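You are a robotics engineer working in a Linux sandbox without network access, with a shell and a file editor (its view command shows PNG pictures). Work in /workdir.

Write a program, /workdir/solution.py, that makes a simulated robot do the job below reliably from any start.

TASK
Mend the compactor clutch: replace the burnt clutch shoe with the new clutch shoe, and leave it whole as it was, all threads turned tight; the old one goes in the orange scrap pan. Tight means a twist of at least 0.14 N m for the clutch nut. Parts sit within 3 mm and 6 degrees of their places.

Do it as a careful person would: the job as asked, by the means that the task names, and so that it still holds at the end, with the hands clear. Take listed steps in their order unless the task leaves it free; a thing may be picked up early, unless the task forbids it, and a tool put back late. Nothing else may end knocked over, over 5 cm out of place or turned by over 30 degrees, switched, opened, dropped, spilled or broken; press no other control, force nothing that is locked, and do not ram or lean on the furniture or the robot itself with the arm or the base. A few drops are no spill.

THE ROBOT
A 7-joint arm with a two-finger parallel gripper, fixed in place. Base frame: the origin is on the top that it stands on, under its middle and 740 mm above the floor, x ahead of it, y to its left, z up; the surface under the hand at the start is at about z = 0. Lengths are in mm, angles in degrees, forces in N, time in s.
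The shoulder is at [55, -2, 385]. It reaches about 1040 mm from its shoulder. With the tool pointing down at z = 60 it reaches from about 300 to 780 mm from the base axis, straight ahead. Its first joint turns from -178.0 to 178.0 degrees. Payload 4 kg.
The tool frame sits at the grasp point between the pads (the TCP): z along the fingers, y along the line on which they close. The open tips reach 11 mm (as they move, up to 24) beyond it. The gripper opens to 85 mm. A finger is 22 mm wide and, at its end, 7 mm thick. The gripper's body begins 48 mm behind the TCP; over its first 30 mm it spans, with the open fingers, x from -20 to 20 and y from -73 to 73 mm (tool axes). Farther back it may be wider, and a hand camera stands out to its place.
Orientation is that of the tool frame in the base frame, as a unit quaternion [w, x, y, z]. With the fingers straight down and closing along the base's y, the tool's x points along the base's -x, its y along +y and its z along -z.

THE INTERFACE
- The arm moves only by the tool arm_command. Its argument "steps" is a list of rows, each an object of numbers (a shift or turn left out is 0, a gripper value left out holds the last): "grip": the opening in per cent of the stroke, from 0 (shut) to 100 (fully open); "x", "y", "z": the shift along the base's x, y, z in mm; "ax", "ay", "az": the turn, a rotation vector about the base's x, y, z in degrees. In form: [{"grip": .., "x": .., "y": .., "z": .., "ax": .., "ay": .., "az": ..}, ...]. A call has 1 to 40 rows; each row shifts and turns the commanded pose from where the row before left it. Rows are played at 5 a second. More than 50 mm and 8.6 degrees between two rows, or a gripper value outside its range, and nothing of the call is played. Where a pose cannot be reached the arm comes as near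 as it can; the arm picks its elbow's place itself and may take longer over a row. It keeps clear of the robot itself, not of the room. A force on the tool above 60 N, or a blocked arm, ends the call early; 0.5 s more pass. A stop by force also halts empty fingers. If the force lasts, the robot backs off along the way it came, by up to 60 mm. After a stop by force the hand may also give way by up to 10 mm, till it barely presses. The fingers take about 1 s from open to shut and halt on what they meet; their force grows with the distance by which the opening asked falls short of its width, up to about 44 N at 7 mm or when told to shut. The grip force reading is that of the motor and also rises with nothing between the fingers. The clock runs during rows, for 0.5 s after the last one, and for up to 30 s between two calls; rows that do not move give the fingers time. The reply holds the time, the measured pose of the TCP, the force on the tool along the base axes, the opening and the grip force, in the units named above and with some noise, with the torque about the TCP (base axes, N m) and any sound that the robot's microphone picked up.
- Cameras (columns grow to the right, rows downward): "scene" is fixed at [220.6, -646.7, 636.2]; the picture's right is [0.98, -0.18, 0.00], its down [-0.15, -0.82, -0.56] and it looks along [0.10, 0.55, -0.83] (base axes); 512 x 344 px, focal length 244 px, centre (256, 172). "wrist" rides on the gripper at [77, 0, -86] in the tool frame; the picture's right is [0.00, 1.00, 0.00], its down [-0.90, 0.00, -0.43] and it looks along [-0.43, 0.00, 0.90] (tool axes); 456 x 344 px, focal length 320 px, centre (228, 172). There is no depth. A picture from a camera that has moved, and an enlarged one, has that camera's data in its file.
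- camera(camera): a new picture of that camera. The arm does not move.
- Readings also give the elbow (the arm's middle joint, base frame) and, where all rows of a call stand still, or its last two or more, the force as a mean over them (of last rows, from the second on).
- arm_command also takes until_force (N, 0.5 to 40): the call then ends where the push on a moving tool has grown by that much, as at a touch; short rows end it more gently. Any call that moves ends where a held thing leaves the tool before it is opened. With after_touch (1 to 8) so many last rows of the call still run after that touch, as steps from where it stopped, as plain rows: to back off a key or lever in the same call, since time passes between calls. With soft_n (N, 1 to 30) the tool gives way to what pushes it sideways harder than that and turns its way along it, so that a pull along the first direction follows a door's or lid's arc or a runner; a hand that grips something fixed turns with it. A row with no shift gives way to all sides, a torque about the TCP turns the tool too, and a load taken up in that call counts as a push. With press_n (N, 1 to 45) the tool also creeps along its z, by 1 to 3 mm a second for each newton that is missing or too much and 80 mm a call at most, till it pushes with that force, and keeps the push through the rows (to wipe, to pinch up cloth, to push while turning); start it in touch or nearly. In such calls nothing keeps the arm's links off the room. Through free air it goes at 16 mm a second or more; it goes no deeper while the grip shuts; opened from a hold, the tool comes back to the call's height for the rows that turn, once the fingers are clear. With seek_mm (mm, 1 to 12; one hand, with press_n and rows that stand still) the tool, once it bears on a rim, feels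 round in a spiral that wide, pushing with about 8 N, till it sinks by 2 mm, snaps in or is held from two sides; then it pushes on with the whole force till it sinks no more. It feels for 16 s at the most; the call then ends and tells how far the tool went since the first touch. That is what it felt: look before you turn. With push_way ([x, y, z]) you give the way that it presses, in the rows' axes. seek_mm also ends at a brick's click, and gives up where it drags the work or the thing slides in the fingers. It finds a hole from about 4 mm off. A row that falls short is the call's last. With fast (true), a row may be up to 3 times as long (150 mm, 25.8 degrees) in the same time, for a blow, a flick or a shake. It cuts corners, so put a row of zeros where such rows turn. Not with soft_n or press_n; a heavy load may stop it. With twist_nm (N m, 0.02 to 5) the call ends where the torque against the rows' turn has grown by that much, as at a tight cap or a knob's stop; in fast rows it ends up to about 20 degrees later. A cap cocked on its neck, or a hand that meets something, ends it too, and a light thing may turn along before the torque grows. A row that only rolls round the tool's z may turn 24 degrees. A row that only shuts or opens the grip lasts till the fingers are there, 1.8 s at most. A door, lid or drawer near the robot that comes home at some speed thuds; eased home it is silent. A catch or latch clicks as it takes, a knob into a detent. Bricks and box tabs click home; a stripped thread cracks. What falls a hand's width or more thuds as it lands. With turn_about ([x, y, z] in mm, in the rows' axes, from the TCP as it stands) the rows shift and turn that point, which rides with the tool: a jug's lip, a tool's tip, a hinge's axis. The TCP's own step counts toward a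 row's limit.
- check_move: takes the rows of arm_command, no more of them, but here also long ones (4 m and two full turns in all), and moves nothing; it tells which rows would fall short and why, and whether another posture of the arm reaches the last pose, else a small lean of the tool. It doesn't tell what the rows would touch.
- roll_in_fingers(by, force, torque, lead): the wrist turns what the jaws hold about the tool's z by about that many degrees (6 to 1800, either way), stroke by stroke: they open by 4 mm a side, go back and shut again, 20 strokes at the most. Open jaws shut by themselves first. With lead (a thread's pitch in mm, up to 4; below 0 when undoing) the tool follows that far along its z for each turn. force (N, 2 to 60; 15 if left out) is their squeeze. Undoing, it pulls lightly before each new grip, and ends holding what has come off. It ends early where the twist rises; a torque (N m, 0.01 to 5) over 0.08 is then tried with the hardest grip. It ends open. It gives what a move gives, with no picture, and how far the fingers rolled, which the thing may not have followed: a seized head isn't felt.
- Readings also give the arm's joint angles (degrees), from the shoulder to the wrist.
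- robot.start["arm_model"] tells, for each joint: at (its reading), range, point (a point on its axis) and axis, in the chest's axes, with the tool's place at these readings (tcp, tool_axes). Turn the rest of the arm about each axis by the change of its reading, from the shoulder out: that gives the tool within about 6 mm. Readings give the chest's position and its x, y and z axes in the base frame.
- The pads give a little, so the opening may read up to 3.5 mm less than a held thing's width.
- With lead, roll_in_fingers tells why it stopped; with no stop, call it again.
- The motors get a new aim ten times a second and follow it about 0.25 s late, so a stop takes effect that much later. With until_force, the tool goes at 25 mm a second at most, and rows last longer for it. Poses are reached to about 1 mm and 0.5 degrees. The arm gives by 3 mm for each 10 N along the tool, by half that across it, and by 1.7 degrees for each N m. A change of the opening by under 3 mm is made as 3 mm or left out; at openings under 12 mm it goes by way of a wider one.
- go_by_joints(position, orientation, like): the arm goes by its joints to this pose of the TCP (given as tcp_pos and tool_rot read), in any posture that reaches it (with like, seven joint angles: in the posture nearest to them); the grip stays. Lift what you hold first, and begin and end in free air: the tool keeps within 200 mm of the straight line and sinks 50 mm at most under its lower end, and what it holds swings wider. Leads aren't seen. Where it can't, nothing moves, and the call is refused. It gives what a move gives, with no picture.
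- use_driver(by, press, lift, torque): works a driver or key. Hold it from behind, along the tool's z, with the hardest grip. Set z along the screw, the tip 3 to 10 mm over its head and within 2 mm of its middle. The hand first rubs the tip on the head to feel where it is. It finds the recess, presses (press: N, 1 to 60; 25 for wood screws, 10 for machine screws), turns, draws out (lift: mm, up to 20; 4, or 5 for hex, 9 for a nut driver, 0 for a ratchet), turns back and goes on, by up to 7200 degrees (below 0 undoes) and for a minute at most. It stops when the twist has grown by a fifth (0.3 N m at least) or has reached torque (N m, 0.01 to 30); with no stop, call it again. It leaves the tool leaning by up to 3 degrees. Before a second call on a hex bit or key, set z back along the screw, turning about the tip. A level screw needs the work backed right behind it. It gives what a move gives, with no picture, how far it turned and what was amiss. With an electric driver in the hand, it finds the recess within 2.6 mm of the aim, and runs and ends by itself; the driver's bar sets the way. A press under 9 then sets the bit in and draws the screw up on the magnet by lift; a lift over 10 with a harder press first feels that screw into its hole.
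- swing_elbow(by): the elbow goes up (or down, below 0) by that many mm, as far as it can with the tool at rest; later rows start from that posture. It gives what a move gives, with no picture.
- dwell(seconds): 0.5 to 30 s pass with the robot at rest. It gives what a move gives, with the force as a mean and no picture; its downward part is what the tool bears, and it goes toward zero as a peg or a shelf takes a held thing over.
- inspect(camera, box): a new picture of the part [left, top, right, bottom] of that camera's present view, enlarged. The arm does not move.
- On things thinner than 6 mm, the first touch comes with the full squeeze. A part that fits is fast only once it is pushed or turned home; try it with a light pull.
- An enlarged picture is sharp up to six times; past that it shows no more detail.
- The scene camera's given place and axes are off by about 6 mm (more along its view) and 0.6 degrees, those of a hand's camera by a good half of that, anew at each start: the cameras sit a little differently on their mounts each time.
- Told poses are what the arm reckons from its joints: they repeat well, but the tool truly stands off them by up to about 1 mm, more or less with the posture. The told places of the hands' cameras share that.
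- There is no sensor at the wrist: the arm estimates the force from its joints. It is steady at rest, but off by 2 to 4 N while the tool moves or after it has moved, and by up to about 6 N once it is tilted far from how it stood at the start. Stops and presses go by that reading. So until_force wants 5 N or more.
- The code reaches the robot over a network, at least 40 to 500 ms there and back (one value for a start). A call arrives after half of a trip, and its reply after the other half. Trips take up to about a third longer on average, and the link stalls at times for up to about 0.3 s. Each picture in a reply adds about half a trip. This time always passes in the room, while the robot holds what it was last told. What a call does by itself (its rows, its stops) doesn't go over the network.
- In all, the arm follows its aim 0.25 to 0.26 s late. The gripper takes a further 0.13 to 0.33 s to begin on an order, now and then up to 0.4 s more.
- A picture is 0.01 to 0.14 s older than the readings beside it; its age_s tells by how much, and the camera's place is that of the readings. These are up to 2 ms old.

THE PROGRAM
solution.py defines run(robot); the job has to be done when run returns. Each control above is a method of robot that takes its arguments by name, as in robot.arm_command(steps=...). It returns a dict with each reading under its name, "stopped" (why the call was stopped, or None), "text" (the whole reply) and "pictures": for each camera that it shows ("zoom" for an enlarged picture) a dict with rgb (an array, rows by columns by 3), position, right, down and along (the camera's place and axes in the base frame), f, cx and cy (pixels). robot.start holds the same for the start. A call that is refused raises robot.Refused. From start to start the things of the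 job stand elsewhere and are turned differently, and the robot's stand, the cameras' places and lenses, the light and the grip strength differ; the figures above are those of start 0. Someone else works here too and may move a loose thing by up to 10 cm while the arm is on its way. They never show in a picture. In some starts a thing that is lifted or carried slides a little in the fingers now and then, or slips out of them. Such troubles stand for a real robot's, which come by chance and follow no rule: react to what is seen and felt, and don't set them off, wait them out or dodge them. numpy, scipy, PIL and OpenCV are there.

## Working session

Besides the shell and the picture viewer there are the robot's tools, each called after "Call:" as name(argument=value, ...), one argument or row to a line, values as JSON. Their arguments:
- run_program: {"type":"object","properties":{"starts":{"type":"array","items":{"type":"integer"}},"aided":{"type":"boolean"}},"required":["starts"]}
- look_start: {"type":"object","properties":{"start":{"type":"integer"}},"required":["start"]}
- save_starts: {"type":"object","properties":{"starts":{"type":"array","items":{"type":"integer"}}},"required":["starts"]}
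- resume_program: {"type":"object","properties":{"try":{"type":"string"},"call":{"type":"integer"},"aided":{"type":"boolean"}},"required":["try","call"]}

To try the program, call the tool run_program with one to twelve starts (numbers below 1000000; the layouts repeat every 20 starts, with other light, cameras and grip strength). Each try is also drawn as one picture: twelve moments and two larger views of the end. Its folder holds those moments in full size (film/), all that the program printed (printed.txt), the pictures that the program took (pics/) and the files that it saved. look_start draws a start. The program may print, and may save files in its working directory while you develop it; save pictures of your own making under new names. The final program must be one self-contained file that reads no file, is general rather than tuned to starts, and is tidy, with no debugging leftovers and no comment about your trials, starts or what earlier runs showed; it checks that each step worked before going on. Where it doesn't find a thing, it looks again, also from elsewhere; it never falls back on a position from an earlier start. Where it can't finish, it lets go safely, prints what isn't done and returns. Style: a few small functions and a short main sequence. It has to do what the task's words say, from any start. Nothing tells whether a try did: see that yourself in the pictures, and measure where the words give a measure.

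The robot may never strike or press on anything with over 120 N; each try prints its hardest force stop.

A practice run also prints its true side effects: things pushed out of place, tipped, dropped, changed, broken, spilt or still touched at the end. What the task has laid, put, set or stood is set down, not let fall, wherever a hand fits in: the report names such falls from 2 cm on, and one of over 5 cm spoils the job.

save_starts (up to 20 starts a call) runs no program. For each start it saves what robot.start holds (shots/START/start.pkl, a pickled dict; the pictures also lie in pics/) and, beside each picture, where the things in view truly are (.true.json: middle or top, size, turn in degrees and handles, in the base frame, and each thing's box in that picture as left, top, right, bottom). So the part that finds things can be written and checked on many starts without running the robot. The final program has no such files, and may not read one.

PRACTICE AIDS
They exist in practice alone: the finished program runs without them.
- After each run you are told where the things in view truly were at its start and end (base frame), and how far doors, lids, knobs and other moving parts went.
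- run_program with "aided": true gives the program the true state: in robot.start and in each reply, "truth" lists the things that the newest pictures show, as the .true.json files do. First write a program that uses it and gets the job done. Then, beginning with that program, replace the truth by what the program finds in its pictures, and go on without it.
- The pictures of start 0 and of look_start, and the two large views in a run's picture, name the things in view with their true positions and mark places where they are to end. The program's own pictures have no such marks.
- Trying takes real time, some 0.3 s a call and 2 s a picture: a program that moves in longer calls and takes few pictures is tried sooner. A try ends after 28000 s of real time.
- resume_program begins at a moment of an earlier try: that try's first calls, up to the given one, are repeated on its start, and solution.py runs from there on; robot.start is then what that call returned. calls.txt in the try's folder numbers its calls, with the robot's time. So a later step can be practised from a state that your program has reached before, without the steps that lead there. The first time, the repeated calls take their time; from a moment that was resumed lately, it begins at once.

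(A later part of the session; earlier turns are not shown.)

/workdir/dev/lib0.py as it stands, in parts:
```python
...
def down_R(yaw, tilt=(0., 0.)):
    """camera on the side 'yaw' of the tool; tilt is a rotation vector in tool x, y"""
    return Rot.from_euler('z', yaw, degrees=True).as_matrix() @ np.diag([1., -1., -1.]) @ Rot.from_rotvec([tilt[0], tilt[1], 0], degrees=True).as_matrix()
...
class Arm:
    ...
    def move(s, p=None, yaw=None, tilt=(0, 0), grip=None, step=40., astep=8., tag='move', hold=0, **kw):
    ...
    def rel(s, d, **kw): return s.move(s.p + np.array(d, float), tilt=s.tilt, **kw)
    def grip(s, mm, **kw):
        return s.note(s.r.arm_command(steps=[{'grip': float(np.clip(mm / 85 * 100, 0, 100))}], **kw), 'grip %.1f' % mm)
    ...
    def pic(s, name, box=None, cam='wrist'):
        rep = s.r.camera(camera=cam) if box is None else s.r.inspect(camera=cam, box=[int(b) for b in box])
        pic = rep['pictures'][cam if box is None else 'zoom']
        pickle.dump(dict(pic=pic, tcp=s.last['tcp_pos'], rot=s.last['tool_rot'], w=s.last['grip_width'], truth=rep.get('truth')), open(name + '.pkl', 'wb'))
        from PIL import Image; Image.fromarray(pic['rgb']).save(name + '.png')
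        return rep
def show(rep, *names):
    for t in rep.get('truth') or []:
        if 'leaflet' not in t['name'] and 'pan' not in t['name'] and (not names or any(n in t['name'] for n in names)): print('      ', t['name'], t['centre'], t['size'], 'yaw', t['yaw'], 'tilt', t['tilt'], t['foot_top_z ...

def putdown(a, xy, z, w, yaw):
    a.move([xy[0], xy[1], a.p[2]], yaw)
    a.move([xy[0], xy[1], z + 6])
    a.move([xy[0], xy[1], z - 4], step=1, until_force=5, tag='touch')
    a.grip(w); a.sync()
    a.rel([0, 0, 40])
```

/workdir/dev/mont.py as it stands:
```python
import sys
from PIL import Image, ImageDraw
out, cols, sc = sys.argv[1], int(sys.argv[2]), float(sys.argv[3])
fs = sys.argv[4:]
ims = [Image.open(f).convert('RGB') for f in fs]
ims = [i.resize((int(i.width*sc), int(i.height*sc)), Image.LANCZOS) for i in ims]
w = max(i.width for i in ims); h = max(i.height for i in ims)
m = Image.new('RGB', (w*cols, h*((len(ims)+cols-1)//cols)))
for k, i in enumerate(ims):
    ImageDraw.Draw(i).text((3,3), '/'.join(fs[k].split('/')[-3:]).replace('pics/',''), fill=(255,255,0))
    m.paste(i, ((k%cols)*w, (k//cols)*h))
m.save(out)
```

```bash
cd /workdir; p=runs/005_start5; cut -c1-260 $p/printed.txt | grep -v "^\(clock\|tcp_pos\|tool_rot\|force\|mean\|torque\|grip_w\|finger_f\|joint a\|elbow\|chest\)" | head -32;  python3 dev/mont.py dev/a.png 4 1 $p/{after_roll,nut_held,nut_held_z,nut_down,washer_on,washer_held,drum_on,drum_held,drum_down,cover_on,side}.png
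```

```text
move       t=222.9 p=[500.0, -10.0, 167.7] yaw=-150.0 tl=[0.6 0.1] F=[0.7, 0.3, -0.7] T=[-0.32, 0.17, -0.21] w=36.0 ff=0.1 q=[-35  51 -56 105  53  55 165]  
move       t=229.7 p=[499.7, -10.1, 165.2] yaw=-30.0 tl=[-0.3 -0.1] F=[0.1, 1.6, -0.9] T=[-0.31, -0.06, -0.3] w=36.0 ff=0.0 q=[  3  36   7 106  -6  38 -23]  
move       t=230.8 p=[499.9, -9.5, 137.6] yaw=-29.9 tl=[-0.3 -0.1] F=[1.4, 0.8, 0.4] T=[-0.14, 0.3, -0.03] w=36.0 ff=0.1 q=[  3  40   6 107  -7  34 -22]  
roll       t=273.6 p=[499.7, -10.0, 145.4] yaw=-149.9 tl=[ 0.  -0.1] F=[-1.8, 0.3, -0.5] T=[-0.23, -0.1, -0.28] w=18.7 ff=43.9 q=[-35  53 -54 106  55  52 164] STOP:it has come off its thread and is still held ['fingers rolled: -600.0', 'strokes: 4', 'stopped: 
       clutch nut [500.0, -10.0, 125.0] [19.0, 22.0, 11.0] yaw 120.0 tilt 1 [119.0, 130.0] 
fingers rolled: -600.0
strokes: 4
stopped: it has come off its thread and is still held dict_keys(['stopped', 'text', 'clock', 'tcp_pos', 'tool_rot', 'force', 'torque', 'grip_width', 'finger_force', 'joint angles', 'elbow', 'chest position', 'chest axes', 'fingers rolled', 'strokes', 'truth', 
move       t=275.4 p=[500.0, -9.9, 171.0] yaw=-149.9 tl=[ 0.1 -0.2] F=[-0.6, 0.5, -1.7] T=[-0.08, 0.0, -0.21] w=18.7 ff=43.7 q=[-36  51 -57 105  52  55 166]  
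       clutch nut [500.0, -10.0, 150.0] [19.0, 22.0, 11.0] yaw 120.0 tilt 1 [145.0, 156.0] 
move       t=281.9 p=[380.7, -128.4, 170.2] yaw=0.2 tl=[0. 0.] F=[0.7, 2.0, 0.0] T=[-0.23, 0.21, -0.03] w=18.7 ff=44.3 q=[-24  28  -3 124   3  28  19]  
move       t=283.4 p=[380.5, -128.6, 31.7] yaw=0.3 tl=[0. 0.] F=[0.6, 0.1, 1.0] T=[-0.18, 0.01, -0.31] w=18.7 ff=43.5 q=[-22  50   0 126   5   4  18]  
touch      t=285.9 p=[381.0, -128.9, 26.1] yaw=0.3 tl=[0. 0.] F=[0.3, 0.0, 0.8] T=[-0.2, -0.02, -0.16] w=18.7 ff=43.9 q=[-22  51   0 126   5   4  18] STOP:stopped in row 9: touch 
grip 35.0  t=287.1 p=[381.0, -128.9, 26.1] yaw=0.3 tl=[0. 0.] F=[0.2, 0.13, 0.52] T=[-0.2, -0.03, -0.16] w=35.3 ff=0.0 q=[-22  51   0 126   5   3  18]  
move       t=287.9 p=[381.0, -128.6, 66.3] yaw=0.3 tl=[-0.1  0.1] F=[-0.4, 0.2, 0.3] T=[-0.13, -0.15, -0.19] w=35.3 ff=0.2 q=[-23  44  -1 126   5   9  18]  
       clutch nut [381.0, -129.0, 5.0] [19.0, 22.0, 11.0] yaw -90.0 tilt 0 [0.0, 11.0] 
move       t=289.5 p=[379.9, -129.8, 160.8] yaw=0.3 tl=[-0.   0.1] F=[-0.3, 1.1, 0.1] T=[-0.14, 0.06, -0.27] w=35.3 ff=0.0 q=[-25  29  -3 124   4  26  19]  
move       t=291.8 p=[499.7, -10.3, 160.1] yaw=0.3 tl=[0. 0.] F=[-1.0, 1.0, -0.7] T=[-0.23, -0.09, -0.08] w=46.1 ff=0.0 q=[ -3  37  -2 106   2  37   0]  
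move       t=294.2 p=[500.3, -10.1, 121.8] yaw=0.3 tl=[0. 0.] F=[-0.1, -0.1, 0.2] T=[-0.11, 0.06, -0.01] w=46.1 ff=0.0 q=[ -2  41  -1 108   2  31   0]  
grip 0.0   t=295.8 p=[500.2, -10.2, 121.7] yaw=0.3 tl=[0. 0.] F=[-0.12, -0.23, 0.45] T=[-0.11, 0.06, -0.01] w=31.9 ff=43.4 q=[ -2  41  -1 108   2  31   0]  
move       t=297.9 p=[500.6, -9.9, 156.7] yaw=0.3 tl=[0. 0.] F=[-0.3, 0.7, -0.8] T=[-0.24, -0.01, -0.15] w=31.9 ff=44.1 q=[ -2  37  -2 106   2  36   0]  
       thick clutch washer [500.0, -10.0, 135.0] [32.0, 32.0, 8.0] yaw 0.0 tilt 0 [131.0, 139.0] 
move       t=299.7 p=[379.8, -59.8, 157.3] yaw=-0.1 tl=[-0.1 -0.2] F=[1.3, 1.1, -0.2] T=[-0.21, 0.09, -0.21] w=31.9 ff=43.7 q=[-12  28  -2 128   3  24   8]  
move       t=301.1 p=[380.2, -59.6, 30.8] yaw=-0.1 tl=[-0.1 -0.2] F=[-0.1, 1.2, 0.2] T=[-0.11, 0.02, 0.01] w=31.9 ff=44.0 q=[-11  50   0 129   3   1   7]  
touch      t=303.3 p=[380.2, -59.6, 25.7] yaw=-0.1 tl=[-0.1 -0.1] F=[-0.7, 0.3, 1.1] T=[-0.04, -0.08, -0.11] w=31.9 ff=43.8 q=[-11  51   0 129   3   0   7] STOP:stopped in row 8: touch 
grip 46.0  t=304.5 p=[380.2, -59.6, 25.6] yaw=-0.1 tl=[-0.1 -0.1] F=[-0.74, 0.42, 1.0] T=[-0.05, -0.09, -0.11] w=46.8 ff=0.0 q=[-11  51   0 129   3   0   7]  
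move       t=305.4 p=[380.8, -60.2, 65.9] yaw=-0.1 tl=[-0.1 -0.1] F=[-0.4, 2.2, -0.2] T=[-0.25, 0.05, -0.19] w=46.8 ff=0.0 q=[-11  44   0 130   4   6   7]  
move       t=307.3 p=[380.0, -60.1, 158.9] yaw=-0.1 tl=[-0.  -0.2] F=[-0.7, -0.3, -1.2] T=[-0.06, -0.19, -0.24] w=46.8 ff=0.0 q=[-12  28  -2 128   3  24   8]  
move       t=308.7 p=[499.9, -9.6, 158.6] yaw=-0.1 tl=[-0.1 -0.5] F=[-1.0, 1.9, 0.0] T=[-0.37, -0.08, -0.12] w=70.3 ff=0.1 q=[ -2  37  -1 106   2  37   0]  
move       t=311.5 p=[500.0, -10.3, 101.3] yaw=-0.1 tl=[-0.  -0.1] F=[0.4, 0.9, 0.9] T=[-0.22, 0.13, -0.16] w=70.8 ff=0.0 q=[ -2  44  -1 108   2  28   0]  
grip 0.0   t=313.6 p=[500.1, -10.3, 101.3] yaw=-0.1 tl=[-0.  -0.1] F=[0.35, 1.0, 0.9] T=[-0.26, 0.14, -0.16] w=52.1 ff=43.0 q=[ -2  44  -1 108   2  28   0]  
move       t=318.0 p=[499.8, -10.2, 181.0] yaw=-0.1 tl=[-0.  -0.2] F=[-0.33, 0.95, -6.2] T=[-0.21, -0.17, -0.19] w=52.1 ff=43.3 q=[ -3  35  -2 105   1  40   0]  
```

View /workdir/dev/a.png

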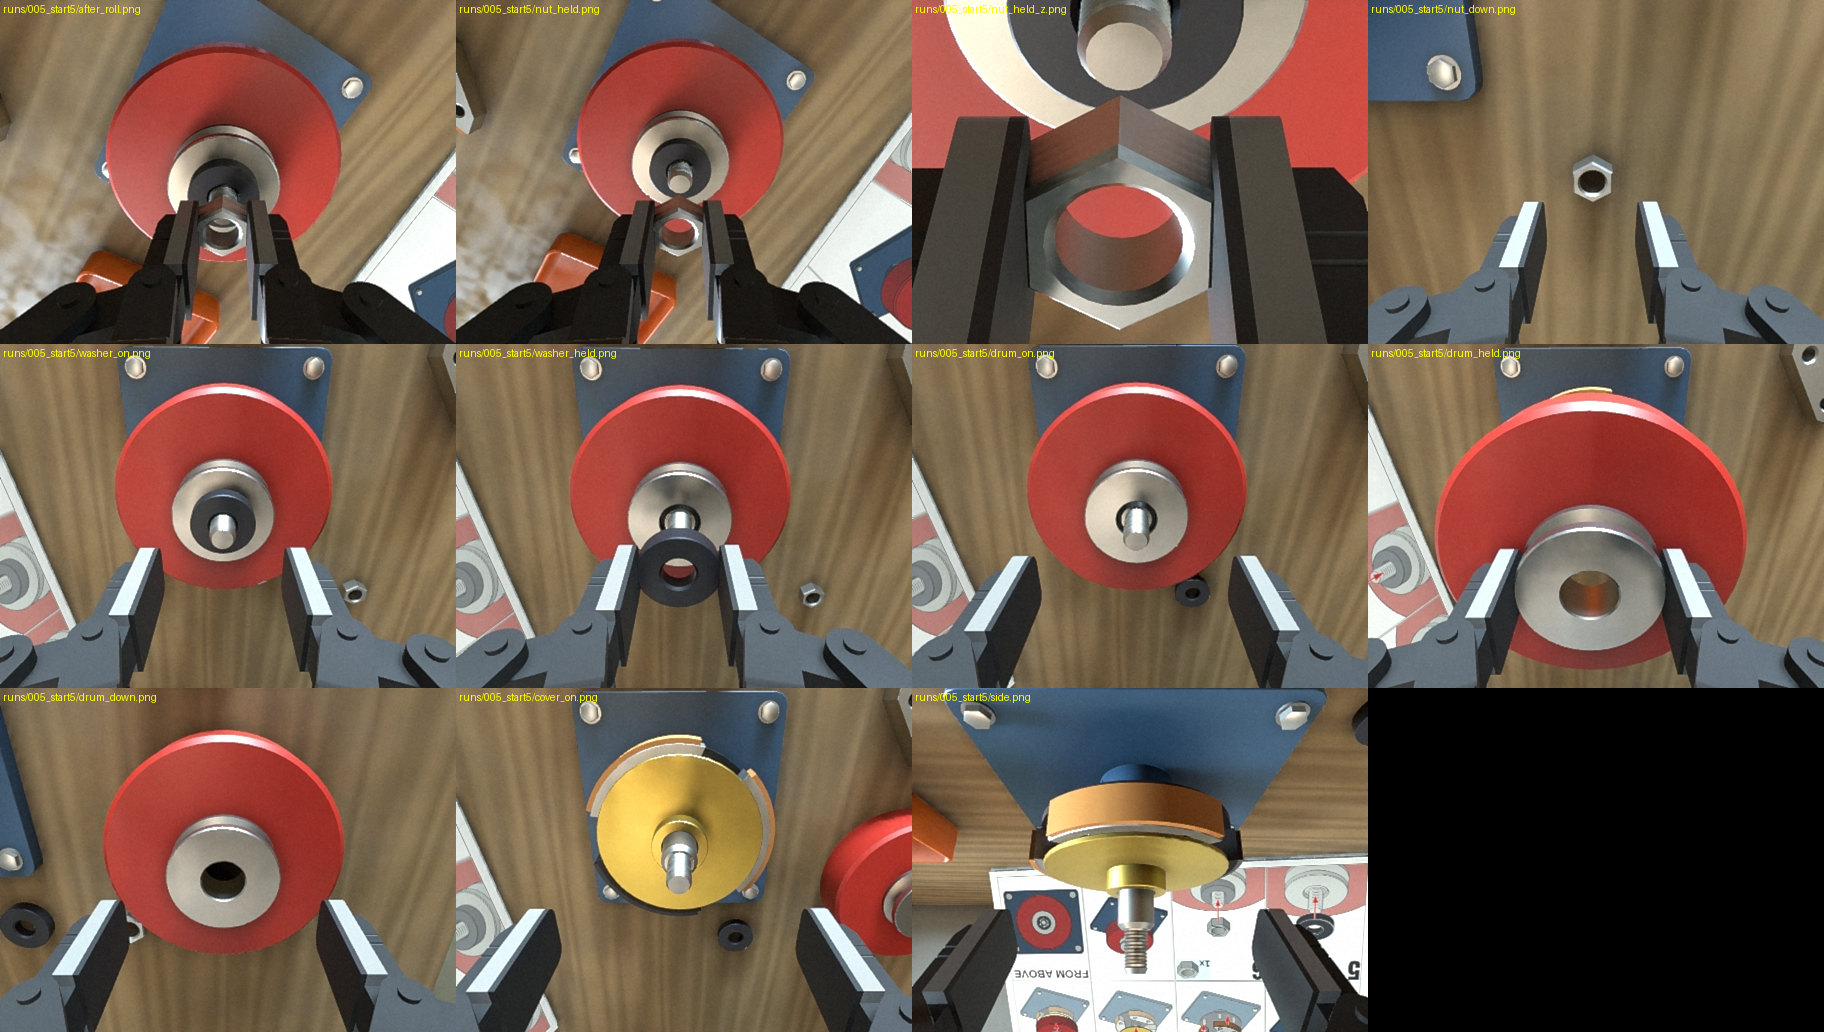

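```bash
cd /workdir; tail -2 runs/005_start5/calls.txt
cat dev/lib0.py > solution.py; cat >> solution.py <<'EOF'

def run(robot):
    a = Arm(robot)
    a.move([500, -10, 160], 0, grip=44)
    a.move([500, -10, 91.5], step=10)
    a.grip(0)
    a.pic('keeper_grip')
    a.rel([0, 0, 65], step=5, hold=3)
    show(a.pic('keeper_held'), 'keeper')
    putdown(a, [680, -140], 29, 44, 0)
    show(a.pic('keeper_down'), 'keeper')
    a.move([680, -140, 160]); a.move([500, -10, 160], grip=85)
    show(a.pic('shoes160'))
    a.move([480, -10, 140])
    a.pic('shoes140')
    a.pic('shoes140z', [114, 40, 342, 212])
    a.move([500, -110, 160], -90)
    a.move([500, -70, 110], -90, (0, -45))
    a.pic('side')
    a.move([500, -70, 160], -90)
    # shoe at 150 deg
    u = np.array([np.cos(np.radians(150)), np.sin(np.radians(150)), 0])
    c = np.array([500, -10, 0]) + 43 * u
    a.move(c + [0, 0, 160], 60, grip=38)
    a.pic('over_burnt')
    a.pic('over_burnt_z', [114, 60, 342, 232])
    a.move(c + [0, 0, 120], step=10)
    a.pic('burnt120')
    a.move(c + [0, 0, 75], step=2, until_force=6, tag='touch')
    a.pic('burnt_at')
    a.pic('burnt_at_sc', [270, 200, 390, 290], cam='scene')
    a.move(hold=2)
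EOF
```

```text
108 335.5 s arm_command
109 338.4 s arm_command
```

Call:
resume_program(
  try="005_start5",
  call=109,
  aided=true,
)

```text
start 5: the program ran to its end; ended at 378 s after 31 calls; force stops 0; side effects: none; picture: runs/006_start5/film.png
truly, at the start (base frame, mm): clutch shoe middle [562.0, -172.0, 9.0], turned -55.0 degrees; clutch drum middle [500.0, -10.0, 71.0], turned 0.0 degrees; thick clutch washer middle [500.0, -10.0, 100.0], turned 0.0 degrees; orange scrap pan top [730.0, 10.0, 4.0], turned 0.0 degrees
truly, at the end (base frame, mm): clutch shoe middle [500.0, -53.0, 53.0], turned -90.0 degrees; clutch shoe middle [537.0, 12.0, 53.0], turned 30.0 degrees; clutch shoe middle [562.0, -172.0, 9.0], turned -55.0 degrees; shoe keeper plate middle [680.0, -140.0, 7.0], turned 0.0 degrees; clutch drum middle [440.0, -190.0, 25.0], turned 0.0 degrees; thick clutch washer middle [380.0, -60.0, 4.0], turned 0.0 degrees; clutch nut middle [381.0, -129.0, 5.0], turned -90.0 degrees; burnt clutch shoe middle [463.0, 12.0, 53.0], turned 150.0 degrees; orange scrap pan top [730.0, 10.0, 4.0], turned 0.0 degrees; clutch leaflet middle [453.0, 248.0, 133.0], turned 7.0 degrees; orange scrap pan middle [730.0, 10.0, 15.0], turned 0.0 degrees
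=[ 0.2 -0.1] F=[0.25, 0.43, -0.58] T=[-0.19, -0.02, -0.2] w=44.4 ff=0.0 q=[-13  69  -1  60   0  51  12]  
move       t=355.3 p=[680.1, -140.0, 69.6] yaw=-0.2 tl=[ 0.2 -0. ] F=[-0.4, -1.0, 2.0] T=[0.04, 0.01, -0.21] w=44.4 ff=0.1 q=[-13  65  -1  61   0  54  12]  
       shoe keeper plate [680.0, -140.0, 7.0] [98.0, 98.0, 14.0] yaw 0.0 tilt 0 [0.0, 14.0] 
move       t=356.7 p=[679.2, -139.4, 159.8] yaw=-0.2 tl=[-0.2 -0.3] F=[-0.6, -0.5, 0.5] T=[0.02, -0.01, -0.31] w=44.4 ff=0.0 q=[-13  58   0  59   1  64  12]  
move       t=358.5 p=[499.5, -9.0, 160.3] yaw=-0.2 tl=[-0.2  0. ] F=[1.4, -0.4, -1.6] T=[0.17, 0.15, -0.33] w=85.2 ff=0.0 q=[ -1  37   0 106   1  37   0]  
       clutch shoe [500.0, -53.0, 53.0] [28.0, 76.0, 18.0] yaw -90.0 tilt 0 [44.0, 62.0] 
       clutch shoe [537.0, 12.0, 53.0] [28.0, 76.0, 18.0] yaw 30.0 tilt 0 [44.0, 62.0] 
       clutch shoe [562.0, -172.0, 9.0] [28.0, 76.0, 18.0] yaw -55.0 tilt 0 [0.0, 18.0] 
       clutch drum [440.0, -190.0, 25.0] [122.0, 122.0, 51.0] yaw 0.0 tilt 0 [0.0, 51.0] 
       thick clutch washer [380.0, -60.0, 4.0] [32.0, 32.0, 8.0] yaw 0.0 tilt 0 [0.0, 8.0] 
       burnt clutch shoe [463.0, 12.0, 53.0] [28.0, 76.0, 18.0] yaw 150.0 tilt 0 [44.0, 62.0] 
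move       t=359.5 p=[479.4, -9.4, 139.8] yaw=-0.2 tl=[-0.1 -0.2] F=[0.1, 0.6, -0.5] T=[0.07, -0.05, -0.26] w=85.2 ff=0.0 q=[ -2  38   0 111   1  32   0]  
move       t=363.0 p=[500.3, -108.9, 160.1] yaw=-89.8 tl=[-0.1 -0.1] F=[-1.0, 0.4, 0.5] T=[-0.21, -0.05, -0.15] w=85.2 ff=0.1 q=[  2  39  24 104 -23  41 -55]  
move       t=364.9 p=[500.2, -68.7, 110.2] yaw=-89.6 tl=[  0.1 -45.2] F=[1.3, 0.6, -0.3] T=[0.05, 0.39, -0.02] w=85.2 ff=0.1 q=[-32  60   2  89 -41  67 -27]  
move       t=366.9 p=[499.9, -68.8, 160.7] yaw=-90.0 tl=[ 0.2 -0.4] F=[0.1, 1.0, -1.7] T=[-0.19, 0.03, -0.23] w=85.2 ff=0.1 q=[  7  38  24 106 -24  40 -59]  
move       t=371.3 p=[461.7, 13.0, 160.3] yaw=60.3 tl=[-0.1 -0.2] F=[-0.1, 0.4, -1.4] T=[-0.12, 0.04, -0.12] w=38.4 ff=0.1 q=[-10  35 -16 113  18  34  42]  
move       t=373.2 p=[461.4, 13.2, 120.5] yaw=60.1 tl=[-0.1 -0.3] F=[-0.8, 0.9, 0.2] T=[-0.19, -0.13, -0.03] w=38.4 ff=0.0 q=[ -8  40 -14 115  20  28  40]  
touch      t=376.7 p=[462.2, 12.9, 98.4] yaw=60.1 tl=[-0.3 -0.3] F=[0.4, 0.6, 0.3] T=[-0.18, 0.07, -0.06] w=38.4 ff=0.1 q=[ -6  43 -12 115  21  24  38] STOP:stopped in row 14: touch 
move       t=378.4 p=[462.4, 12.8, 98.8] yaw=60.1 tl=[0.1 0.3] F=[0.91, 1.15, 0.84] T=[-0.25, 0.07, -0.09] w=38.4 ff=0.1 q=[ -8  43 -13 115  21  24  39]
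```

```bash
cd /workdir; p=runs/006_start5; cut -c1-200 $p/printed.txt | head -9;  python3 dev/mont.py dev/a.png 4 1 $p/{keeper_grip,keeper_held,keeper_down,shoes160,shoes140,shoes140z,side,over_burnt,over_burnt_z,burnt120,burnt_at,burnt_at_sc}.png
```

```text
move       t=339.7 p=[499.8, -10.1, 159.7] yaw=-0.2 tl=[ 0.3 -0.1] F=[-0.2, 1.4, -0.2] T=[-0.38, -0.06, -0.06] w=44.4 ff=0.0 q=[ -2  37  -1 106   0  37   1]  
move       t=341.7 p=[499.7, -9.4, 91.1] yaw=-0.2 tl=[ 0.3 -0.1] F=[1.2, 0.8, 0.8] T=[-0.17, 0.21, -0.12] w=44.4 ff=0.1 q=[ -2  45  -1 108   0  27   1]  
grip 0.0   t=343.1 p=[499.8, -9.8, 91.3] yaw=-0.2 tl=[ 0.2 -0.1] F=[0.78, 0.64, 0.59] T=[-0.17, 0.17, -0.13] w=31.9 ff=43.4 q=[ -2  45  -1 108   0  27   1]  
move       t=347.1 p=[500.0, -9.8, 156.3] yaw=-0.2 tl=[ 0.3 -0.1] F=[-0.58, 0.72, -3.05] T=[-0.3, -0.11, -0.18] w=31.9 ff=43.6 q=[ -2  37  -1 106   0  36   1]  
       shoe keeper plate [500.0, -10.0, 134.0] [98.0, 98.0, 14.0] yaw 0.0 tilt 0 [127.0, 141.0] 
move       t=349.3 p=[679.7, -140.5, 156.0] yaw=-0.3 tl=[ 0.2 -0.1] F=[-1.2, 0.2, -1.0] T=[-0.12, -0.02, -0.16] w=31.9 ff=43.7 q=[-13  58  -1  59   0  63  12]  
move       t=350.7 p=[680.3, -140.1, 35.1] yaw=-0.2 tl=[ 0.2 -0. ] F=[0.6, 0.0, -1.8] T=[-0.1, 0.04, -0.28] w=31.9 ff=43.8 q=[-13  68  -1  60   0  51  12]  
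touch      t=353.2 p=[680.2, -140.5, 29.2] yaw=-0.3 tl=[ 0.2 -0.1] F=[0.5, 0.4, -1.1] T=[-0.13, -0.07, -0.22] w=31.9 ff=43.9 q=[-13  69  -1  60   0  51  12] STOP:stopped in row 10: touch 
grip 44.0  t=354.4 p=[680.2, -140.6, 29.2] yaw=-0.2 tl=[ 0.2 -0.1] F=[0.25, 0.43, -0.58] T=[-0.19, -0.02, -0.2] w=44.4 ff=0.0 q=[-13  69  -1  60   0  51  12]  
```

View /workdir/dev/a.png

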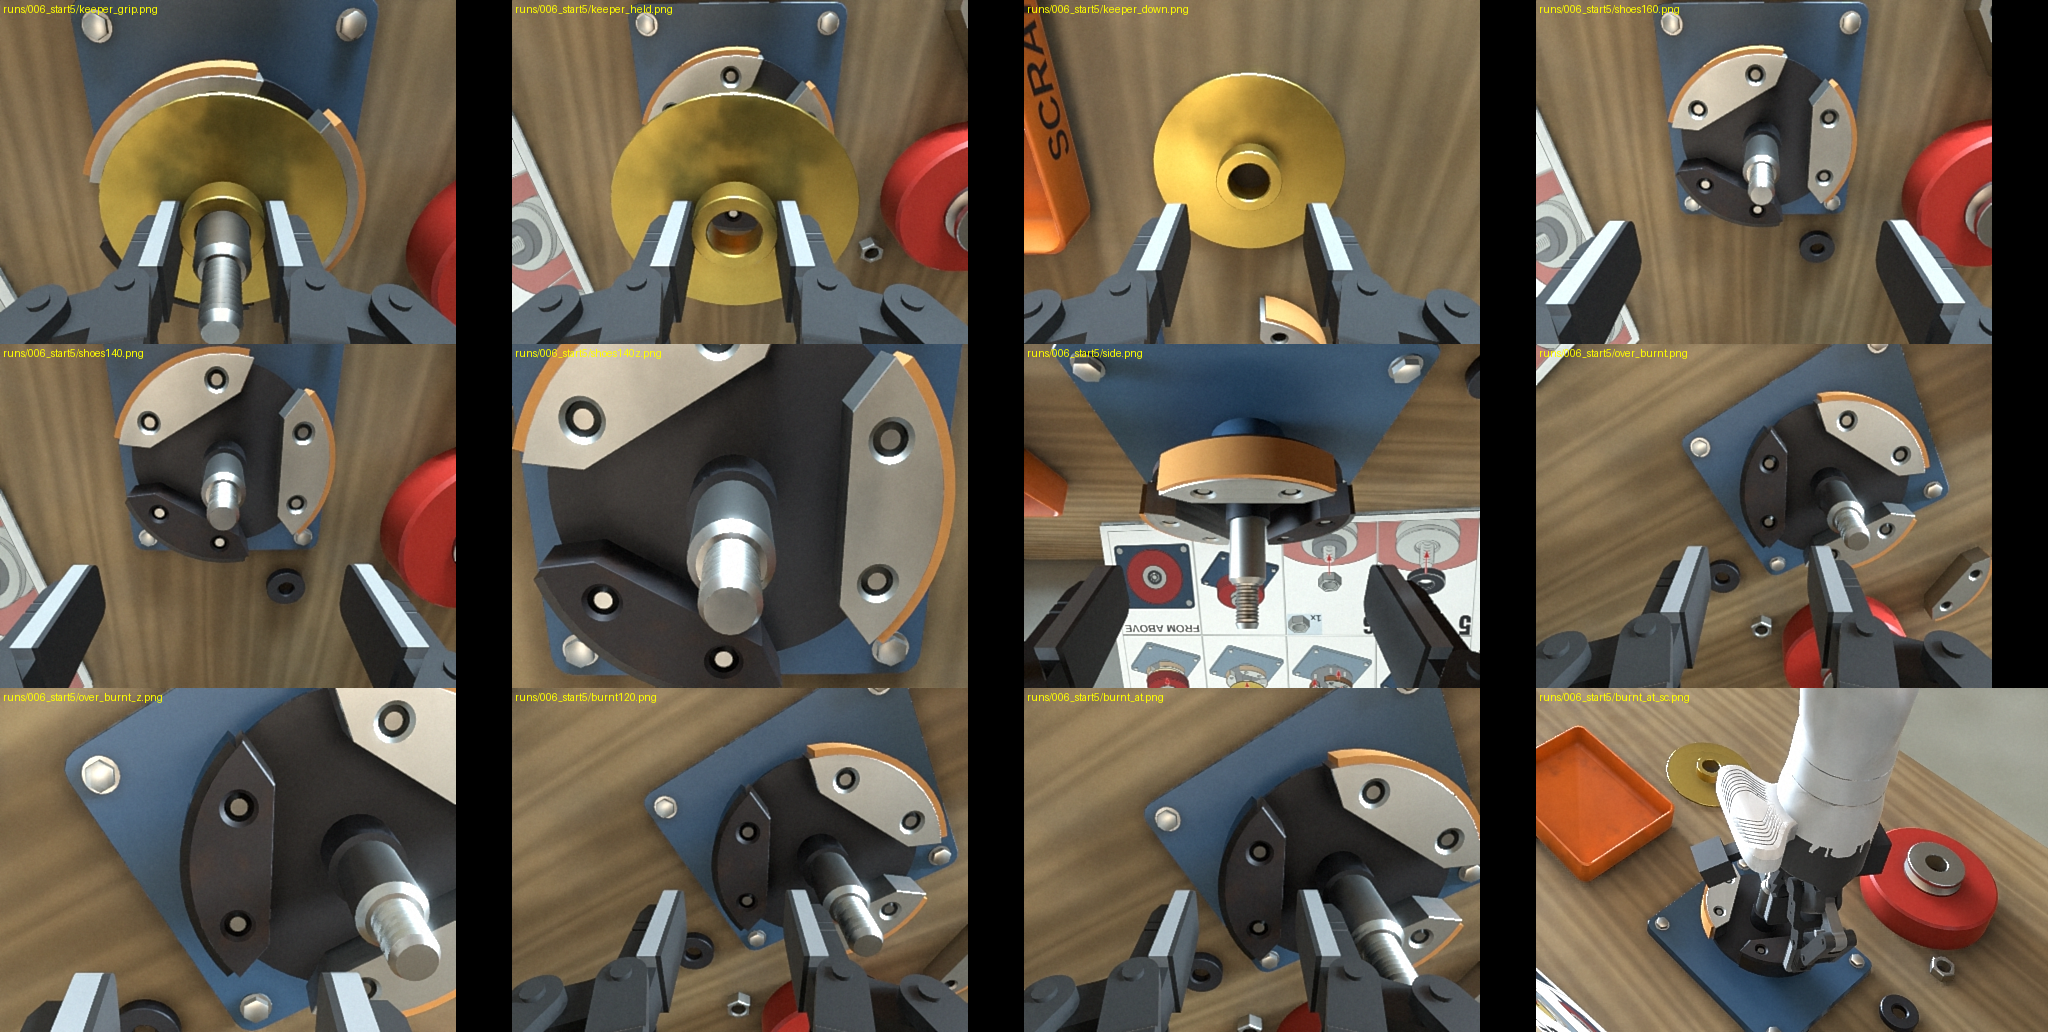

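```bash
cd /workdir; cat > dev/geo.py <<'EOF'
import pickle, numpy as np, cv2, sys
from scipy.spatial.transform import Rotation as Rot
from scipy.optimize import least_squares
from scipy.ndimage import map_coordinates, gaussian_filter
np.set_printoptions(precision=2, suppress=True, linewidth=200)
class Cam:
    def __init__(s, pic, corr=np.zeros(6)):
        s.pic = pic; s.rgb = pic['rgb']
        R = np.array([pic['right'], pic['down'], pic['along']]).T
        u, _, vt = np.linalg.svd(R); R = u @ vt
        s.p = np.array(pic['position']) + R @ corr[:3]
        s.R = R @ Rot.from_rotvec(corr[3:], degrees=True).as_matrix()
        s.f, s.c = pic['f'], np.array([pic['cx'] - .5, pic['cy'] - .5])
    def proj(s, P):
        q = (np.asarray(P, float) - s.p) @ s.R
        return s.f * q[..., :2] / q[..., 2:] + s.c
    def back(s, uv, z):
        uv = np.asarray(uv, float)
        d = np.concatenate([(uv - s.c) / s.f, np.ones(uv.shape[:-1] + (1,))], -1) @ s.R.T
        return s.p + d * ((z - s.p[2]) / d[..., 2:])
def load(n): return pickle.load(open(n + '.pkl', 'rb'))
def circ(c, r, z, n=120):
    a = np.linspace(0, 2*np.pi, n, endpoint=False)
    return np.c_[c[0] + r*np.cos(a), c[1] + r*np.sin(a), np.full(n, float(z))]
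def ortho(cam, c, z, half, s):
    g = (np.arange(int(2*half*s)) + .5) / s - half
    X, Y = np.meshgrid(c[0] + g, c[1] - g)
    uv = cam.proj(np.stack([X, Y, np.full_like(X, z)], -1)).astype(np.float32)
    return cv2.remap(cam.rgb, uv[..., 0], uv[..., 1], cv2.INTER_CUBIC)
EOF
python3 - <<'EOF'
import sys; sys.path.insert(0,'dev')
from geo import *
ims=[]
for n in ['runs/003_start5/side','runs/005_start5/side','runs/006_start5/side']:
    d=load(n); cam=Cam(d['pic'])
    # resample on vertical plane through axis
    s=5
    X,Z=np.meshgrid(500+(np.arange(130*s)+.5)/s-65, 130-(np.arange(130*s)+.5)/s)
    uv=cam.proj(np.stack([X,np.full_like(X,-10),Z],-1)).astype(np.float32)
    im=cv2.remap(cam.rgb,uv[...,0],uv[...,1],cv2.INTER_CUBIC)
    for z in range(0,131,10):
        cv2.line(im,(0,(130-z)*s),(650,(130-z)*s),(0,255,0),1) if z%10==0 else None
        cv2.putText(im,str(z),(2,(130-z)*s-2),0,.4,(0,255,0))
    for x in range(-60,61,10): cv2.line(im,((65+x)*s,0),((65+x)*s,650),(0,255,255),1)
    ims.append(im)
cv2.imwrite('dev/a.png',np.hstack(ims)[...,::-1])
EOF
```

```text
(no output)
```

View /workdir/dev/a.png

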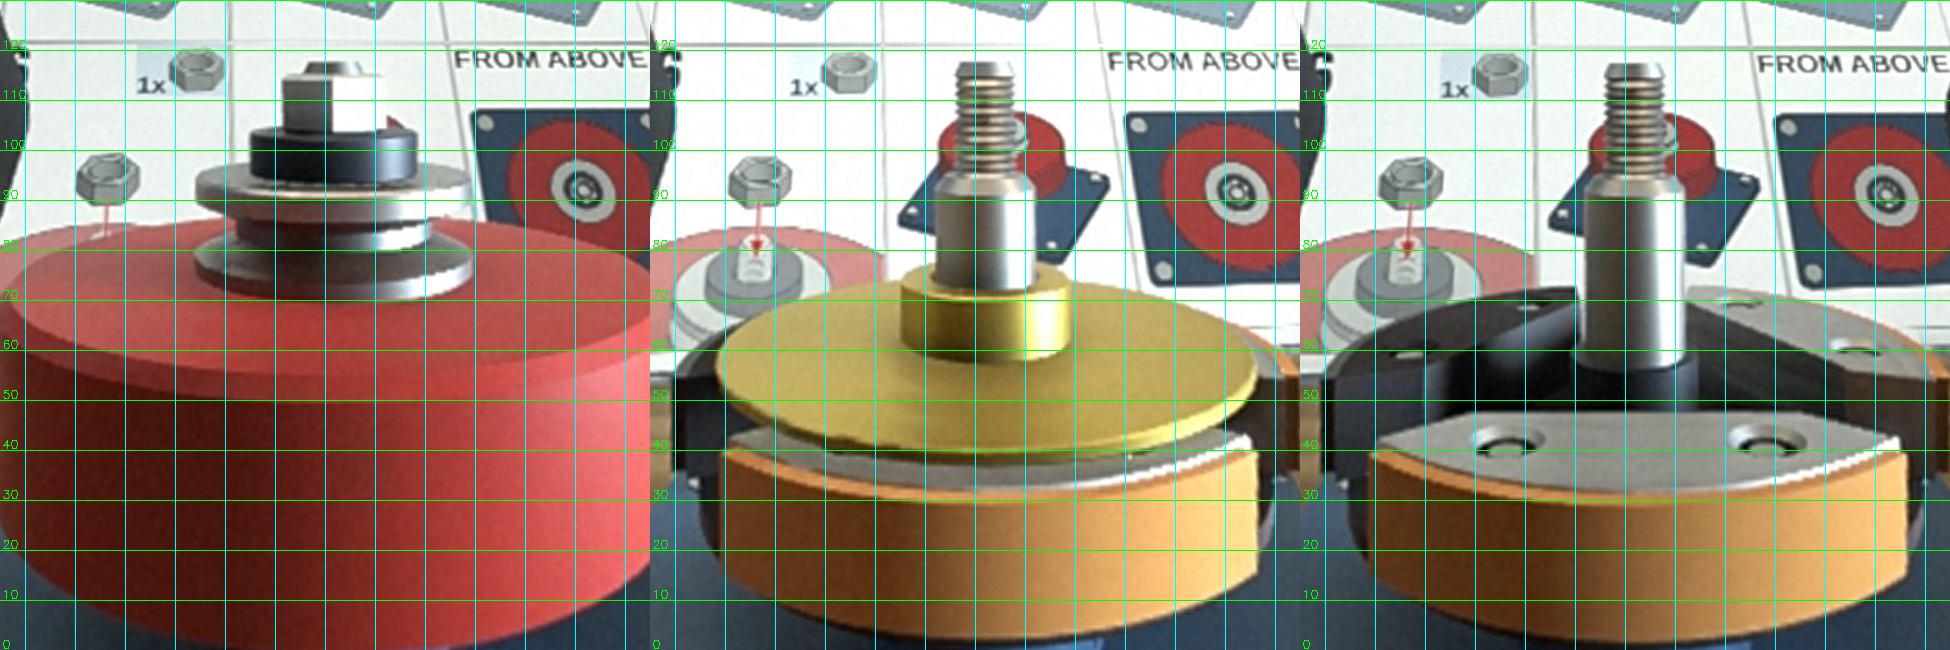

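```bash
cd /workdir; tail -2 runs/006_start5/calls.txt
cat dev/lib0.py > solution.py; cat >> solution.py <<'EOF'

def run(robot):
    a = Arm(robot)
    u = np.array([np.cos(np.radians(150)), np.sin(np.radians(150)), 0])
    c = np.array([500, -10, 0]) + 43 * u
    a.move(c + [0, 0, 160], 60, grip=38)
    L = 30
    tilt = (0, L)
    R = down_R(60, tilt); print('tool z', R[:, 2], 'x', R[:, 0])
    # grip point 14 mm beyond the tcp at shoe mid height
    g = c + [0, 0, 58] - 15 * R[:, 2]
    a.move(g + [0, 0, 80], 60, tilt)
    a.pic('lean_over')
    a.move(g + [0, 0, 25], 60, tilt, step=10)
    a.pic('lean_near')
    a.move(g, 60, tilt, step=2, until_force=6, tag='touch')
    a.pic('lean_at')
    a.pic('lean_at_sc', [270, 200, 390, 290], cam='scene')
    a.grip(0)
    show(a.pic('lean_grip'), 'burnt')
    a.rel([0, 0, 25], step=2, hold=2)
    show(a.pic('lean_up'), 'burnt')
    a.pic('lean_up_z', [114, 100, 342, 300])
    a.pic('lean_up_sc', [270, 200, 390, 290], cam='scene')
    a.rel([0, 0, -26], step=2, until_force=8, tag='touch')
    show(a.pic('lean_back'), 'burnt')
    a.grip(38)
    a.rel([0, 0, 80])
    # lengthwise
    a.move(c + [0, 0, 160], 60, grip=85)
    c = np.array([500, -10, 0]) + 40 * u
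    a.move(c + [0, 0, 160], 150, grip=85)
    a.move(c + [0, 0, 90], 150, step=10)
    a.pic('len_near')
    a.move(c + [0, 0, 62], 150, step=2, until_force=6, tag='touch')
    a.pic('len_at')
    a.grip(0)
    a.rel([0, 0, 25], step=2, hold=2)
    show(a.pic('len_up'), 'burnt')
    a.pic('len_up_z', [114, 100, 342, 300])
    a.move(hold=2)
EOF
```

```text
139 377.1 s inspect
140 378.4 s arm_command
```

Call:
resume_program(
  try="006_start5",
  call=140,
  aided=true,
)

```text
start 5: the program ran to its end; ended at 416 s after 29 calls; force stops 0; side effects: clutch shoe burnt is still touched; picture: runs/007_start5/film.png
truly, at the start (base frame, mm): clutch shoe middle [562.0, -172.0, 9.0], turned -55.0 degrees; clutch drum middle [500.0, -10.0, 71.0], turned 0.0 degrees; thick clutch washer middle [500.0, -10.0, 100.0], turned 0.0 degrees; orange scrap pan top [730.0, 10.0, 4.0], turned 0.0 degrees
truly, at the end (base frame, mm): clutch shoe middle [500.0, -53.0, 53.0], turned -90.0 degrees; clutch shoe middle [537.0, 12.0, 53.0], turned 30.0 degrees; shoe keeper plate middle [680.0, -140.0, 7.0], turned 0.0 degrees; clutch drum middle [440.0, -190.0, 25.0], turned 0.0 degrees; thick clutch washer middle [380.0, -60.0, 4.0], turned 0.0 degrees; clutch nut middle [381.0, -129.0, 5.0], turned -90.0 degrees; burnt clutch shoe middle [463.0, 12.0, 78.0], turned 150.0 degrees; orange scrap pan top [730.0, 10.0, 4.0], turned 0.0 degrees; clutch leaflet middle [453.0, 248.0, 133.0], turned 7.0 degrees; orange scrap pan middle [730.0, 10.0, 15.0], turned 0.0 degrees
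 w=38.4 ff=0.0 q=[-49  55 -38 125  14   4  71]  
touch      t=386.2 p=[457.7, 5.6, 71.0] yaw=59.7 tl=[ 0.3 29.7] F=[-2.7, 2.0, 0.6] T=[-0.15, -0.07, -0.11] w=37.9 ff=0.0 q=[-47  58 -36 125  16   1  71]  
grip 0.0   t=388.1 p=[458.7, 5.0, 70.4] yaw=59.8 tl=[ 0.3 29.7] F=[-0.51, 1.07, -0.64] T=[-0.08, 0.0, -0.13] w=27.6 ff=43.6 q=[-47  58 -36 124  16   1  71]  
       burnt clutch shoe [463.0, 12.0, 53.0] [28.0, 76.0, 18.0] yaw 150.0 tilt 0 [44.0, 62.0] 
move       t=391.9 p=[459.0, 4.9, 94.7] yaw=59.7 tl=[ 0.3 29.7] F=[-1.05, 0.9, -3.42] T=[-0.04, -0.18, -0.4] w=27.6 ff=43.2 q=[-49  55 -38 125  15   4  70]  
       burnt clutch shoe [463.0, 12.0, 77.0] [28.0, 76.0, 18.0] yaw 150.0 tilt 0 [68.0, 87.0] 
touch      t=396.1 p=[459.1, 4.8, 70.6] yaw=59.8 tl=[ 0.2 29.7] F=[0.0, 1.2, -2.6] T=[-0.11, 0.06, -0.15] w=27.6 ff=43.8 q=[-47  58 -36 124  16   1  71] STOP:stopped in row 13: touch 
       burnt clutch shoe [463.0, 12.0, 53.0] [28.0, 76.0, 18.0] yaw 150.0 tilt 0 [44.0, 62.0] 
grip 38.0  t=397.5 p=[457.7, 5.6, 70.2] yaw=59.7 tl=[ 0.3 29.7] F=[-0.97, 1.71, -1.64] T=[0.01, 0.12, -0.07] w=37.9 ff=0.0 q=[-47  58 -36 124  16   1  71]  
move       t=398.5 p=[458.8, 5.4, 150.9] yaw=59.7 tl=[ 0.1 29.6] F=[0.6, 0.3, -0.4] T=[-0.1, 0.06, -0.22] w=38.4 ff=0.0 q=[-53  48 -45 125  13  12  68]  
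move       t=400.4 p=[462.4, 11.8, 160.0] yaw=60.0 tl=[-0.2  0.1] F=[0.6, 1.2, 0.1] T=[-0.16, 0.13, -0.18] w=84.7 ff=0.0 q=[-11  35 -17 114  18  34  42]  
move       t=403.4 p=[464.9, 10.4, 159.9] yaw=150.2 tl=[-0.1  0.1] F=[-0.9, 0.3, -1.1] T=[-0.28, -0.16, 0.02] w=84.7 ff=0.0 q=[-27  42 -41 112  41  42 110]  
move       t=405.4 p=[464.9, 11.0, 90.2] yaw=150.0 tl=[0.  0.1] F=[-0.7, 1.8, 2.7] T=[-0.43, -0.11, -0.19] w=84.7 ff=0.0 q=[-21  49 -32 114  50  32 103]  
touch      t=409.0 p=[464.2, 10.6, 61.3] yaw=150.0 tl=[0.1 0.2] F=[-1.2, 0.9, 0.3] T=[-0.32, -0.02, -0.07] w=84.7 ff=0.0 q=[-18  52 -29 114  53  28 100]  
grip 0.0   t=411.2 p=[464.8, 10.4, 62.2] yaw=150.0 tl=[-0.1  0.1] F=[-1.09, 0.82, 0.75] T=[-0.26, -0.05, -0.07] w=76.3 ff=42.6 q=[-18  52 -29 114  53  28 100]  
move       t=414.8 p=[464.8, 10.6, 86.9] yaw=150.0 tl=[-0.1  0.1] F=[-0.6, 1.25, -1.18] T=[-0.27, -0.17, -0.3] w=76.3 ff=43.3 q=[-21  49 -32 114  50  32 103]  
       burnt clutch shoe [463.0, 12.0, 78.0] [28.0, 76.0, 18.0] yaw 150.0 tilt 0 [69.0, 87.0] 
move       t=416.4 p=[464.7, 10.6, 86.9] yaw=150.0 tl=[-0.1  0.1] F=[-0.57, 1.23, -1.28] T=[-0.27, -0.17, -0.3] w=76.3 ff=42.6 q=[-21  49 -32 114  50  32 103]
```

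```bash
cd /workdir; p=runs/007_start5; cut -c1-200 $p/printed.txt | head -5;  python3 dev/mont.py dev/a.png 4 1 $p/{lean_over,lean_near,lean_at,lean_at_sc,lean_grip,lean_up,lean_up_z,lean_up_sc,len_near,len_at,len_up,len_up_z}.png
```

```text
move       t=379.4 p=[462.2, 11.4, 159.9] yaw=59.6 tl=[-0.1 -0.1] F=[0.9, 0.6, -0.3] T=[-0.11, 0.21, -0.16] w=38.4 ff=0.0 q=[-10  35 -17 113  18  34  41]  
tool z [ 0.25  0.43 -0.87] x [0.43 0.75 0.5 ]
move       t=380.8 p=[459.2, 4.6, 151.0] yaw=59.7 tl=[ 0.2 29.7] F=[-0.9, -0.3, -0.4] T=[-0.04, 0.02, -0.14] w=38.4 ff=0.0 q=[-53  48 -45 124  11  12  69]  
move       t=382.8 p=[458.0, 5.9, 94.5] yaw=59.7 tl=[ 0.3 29.7] F=[0.5, -0.1, -0.3] T=[-0.12, 0.08, 0.06] w=38.4 ff=0.0 q=[-49  55 -38 125  14   4  71]  
touch      t=386.2 p=[457.7, 5.6, 71.0] yaw=59.7 tl=[ 0.3 29.7] F=[-2.7, 2.0, 0.6] T=[-0.15, -0.07, -0.11] w=37.9 ff=0.0 q=[-47  58 -36 125  16   1  71]  
```

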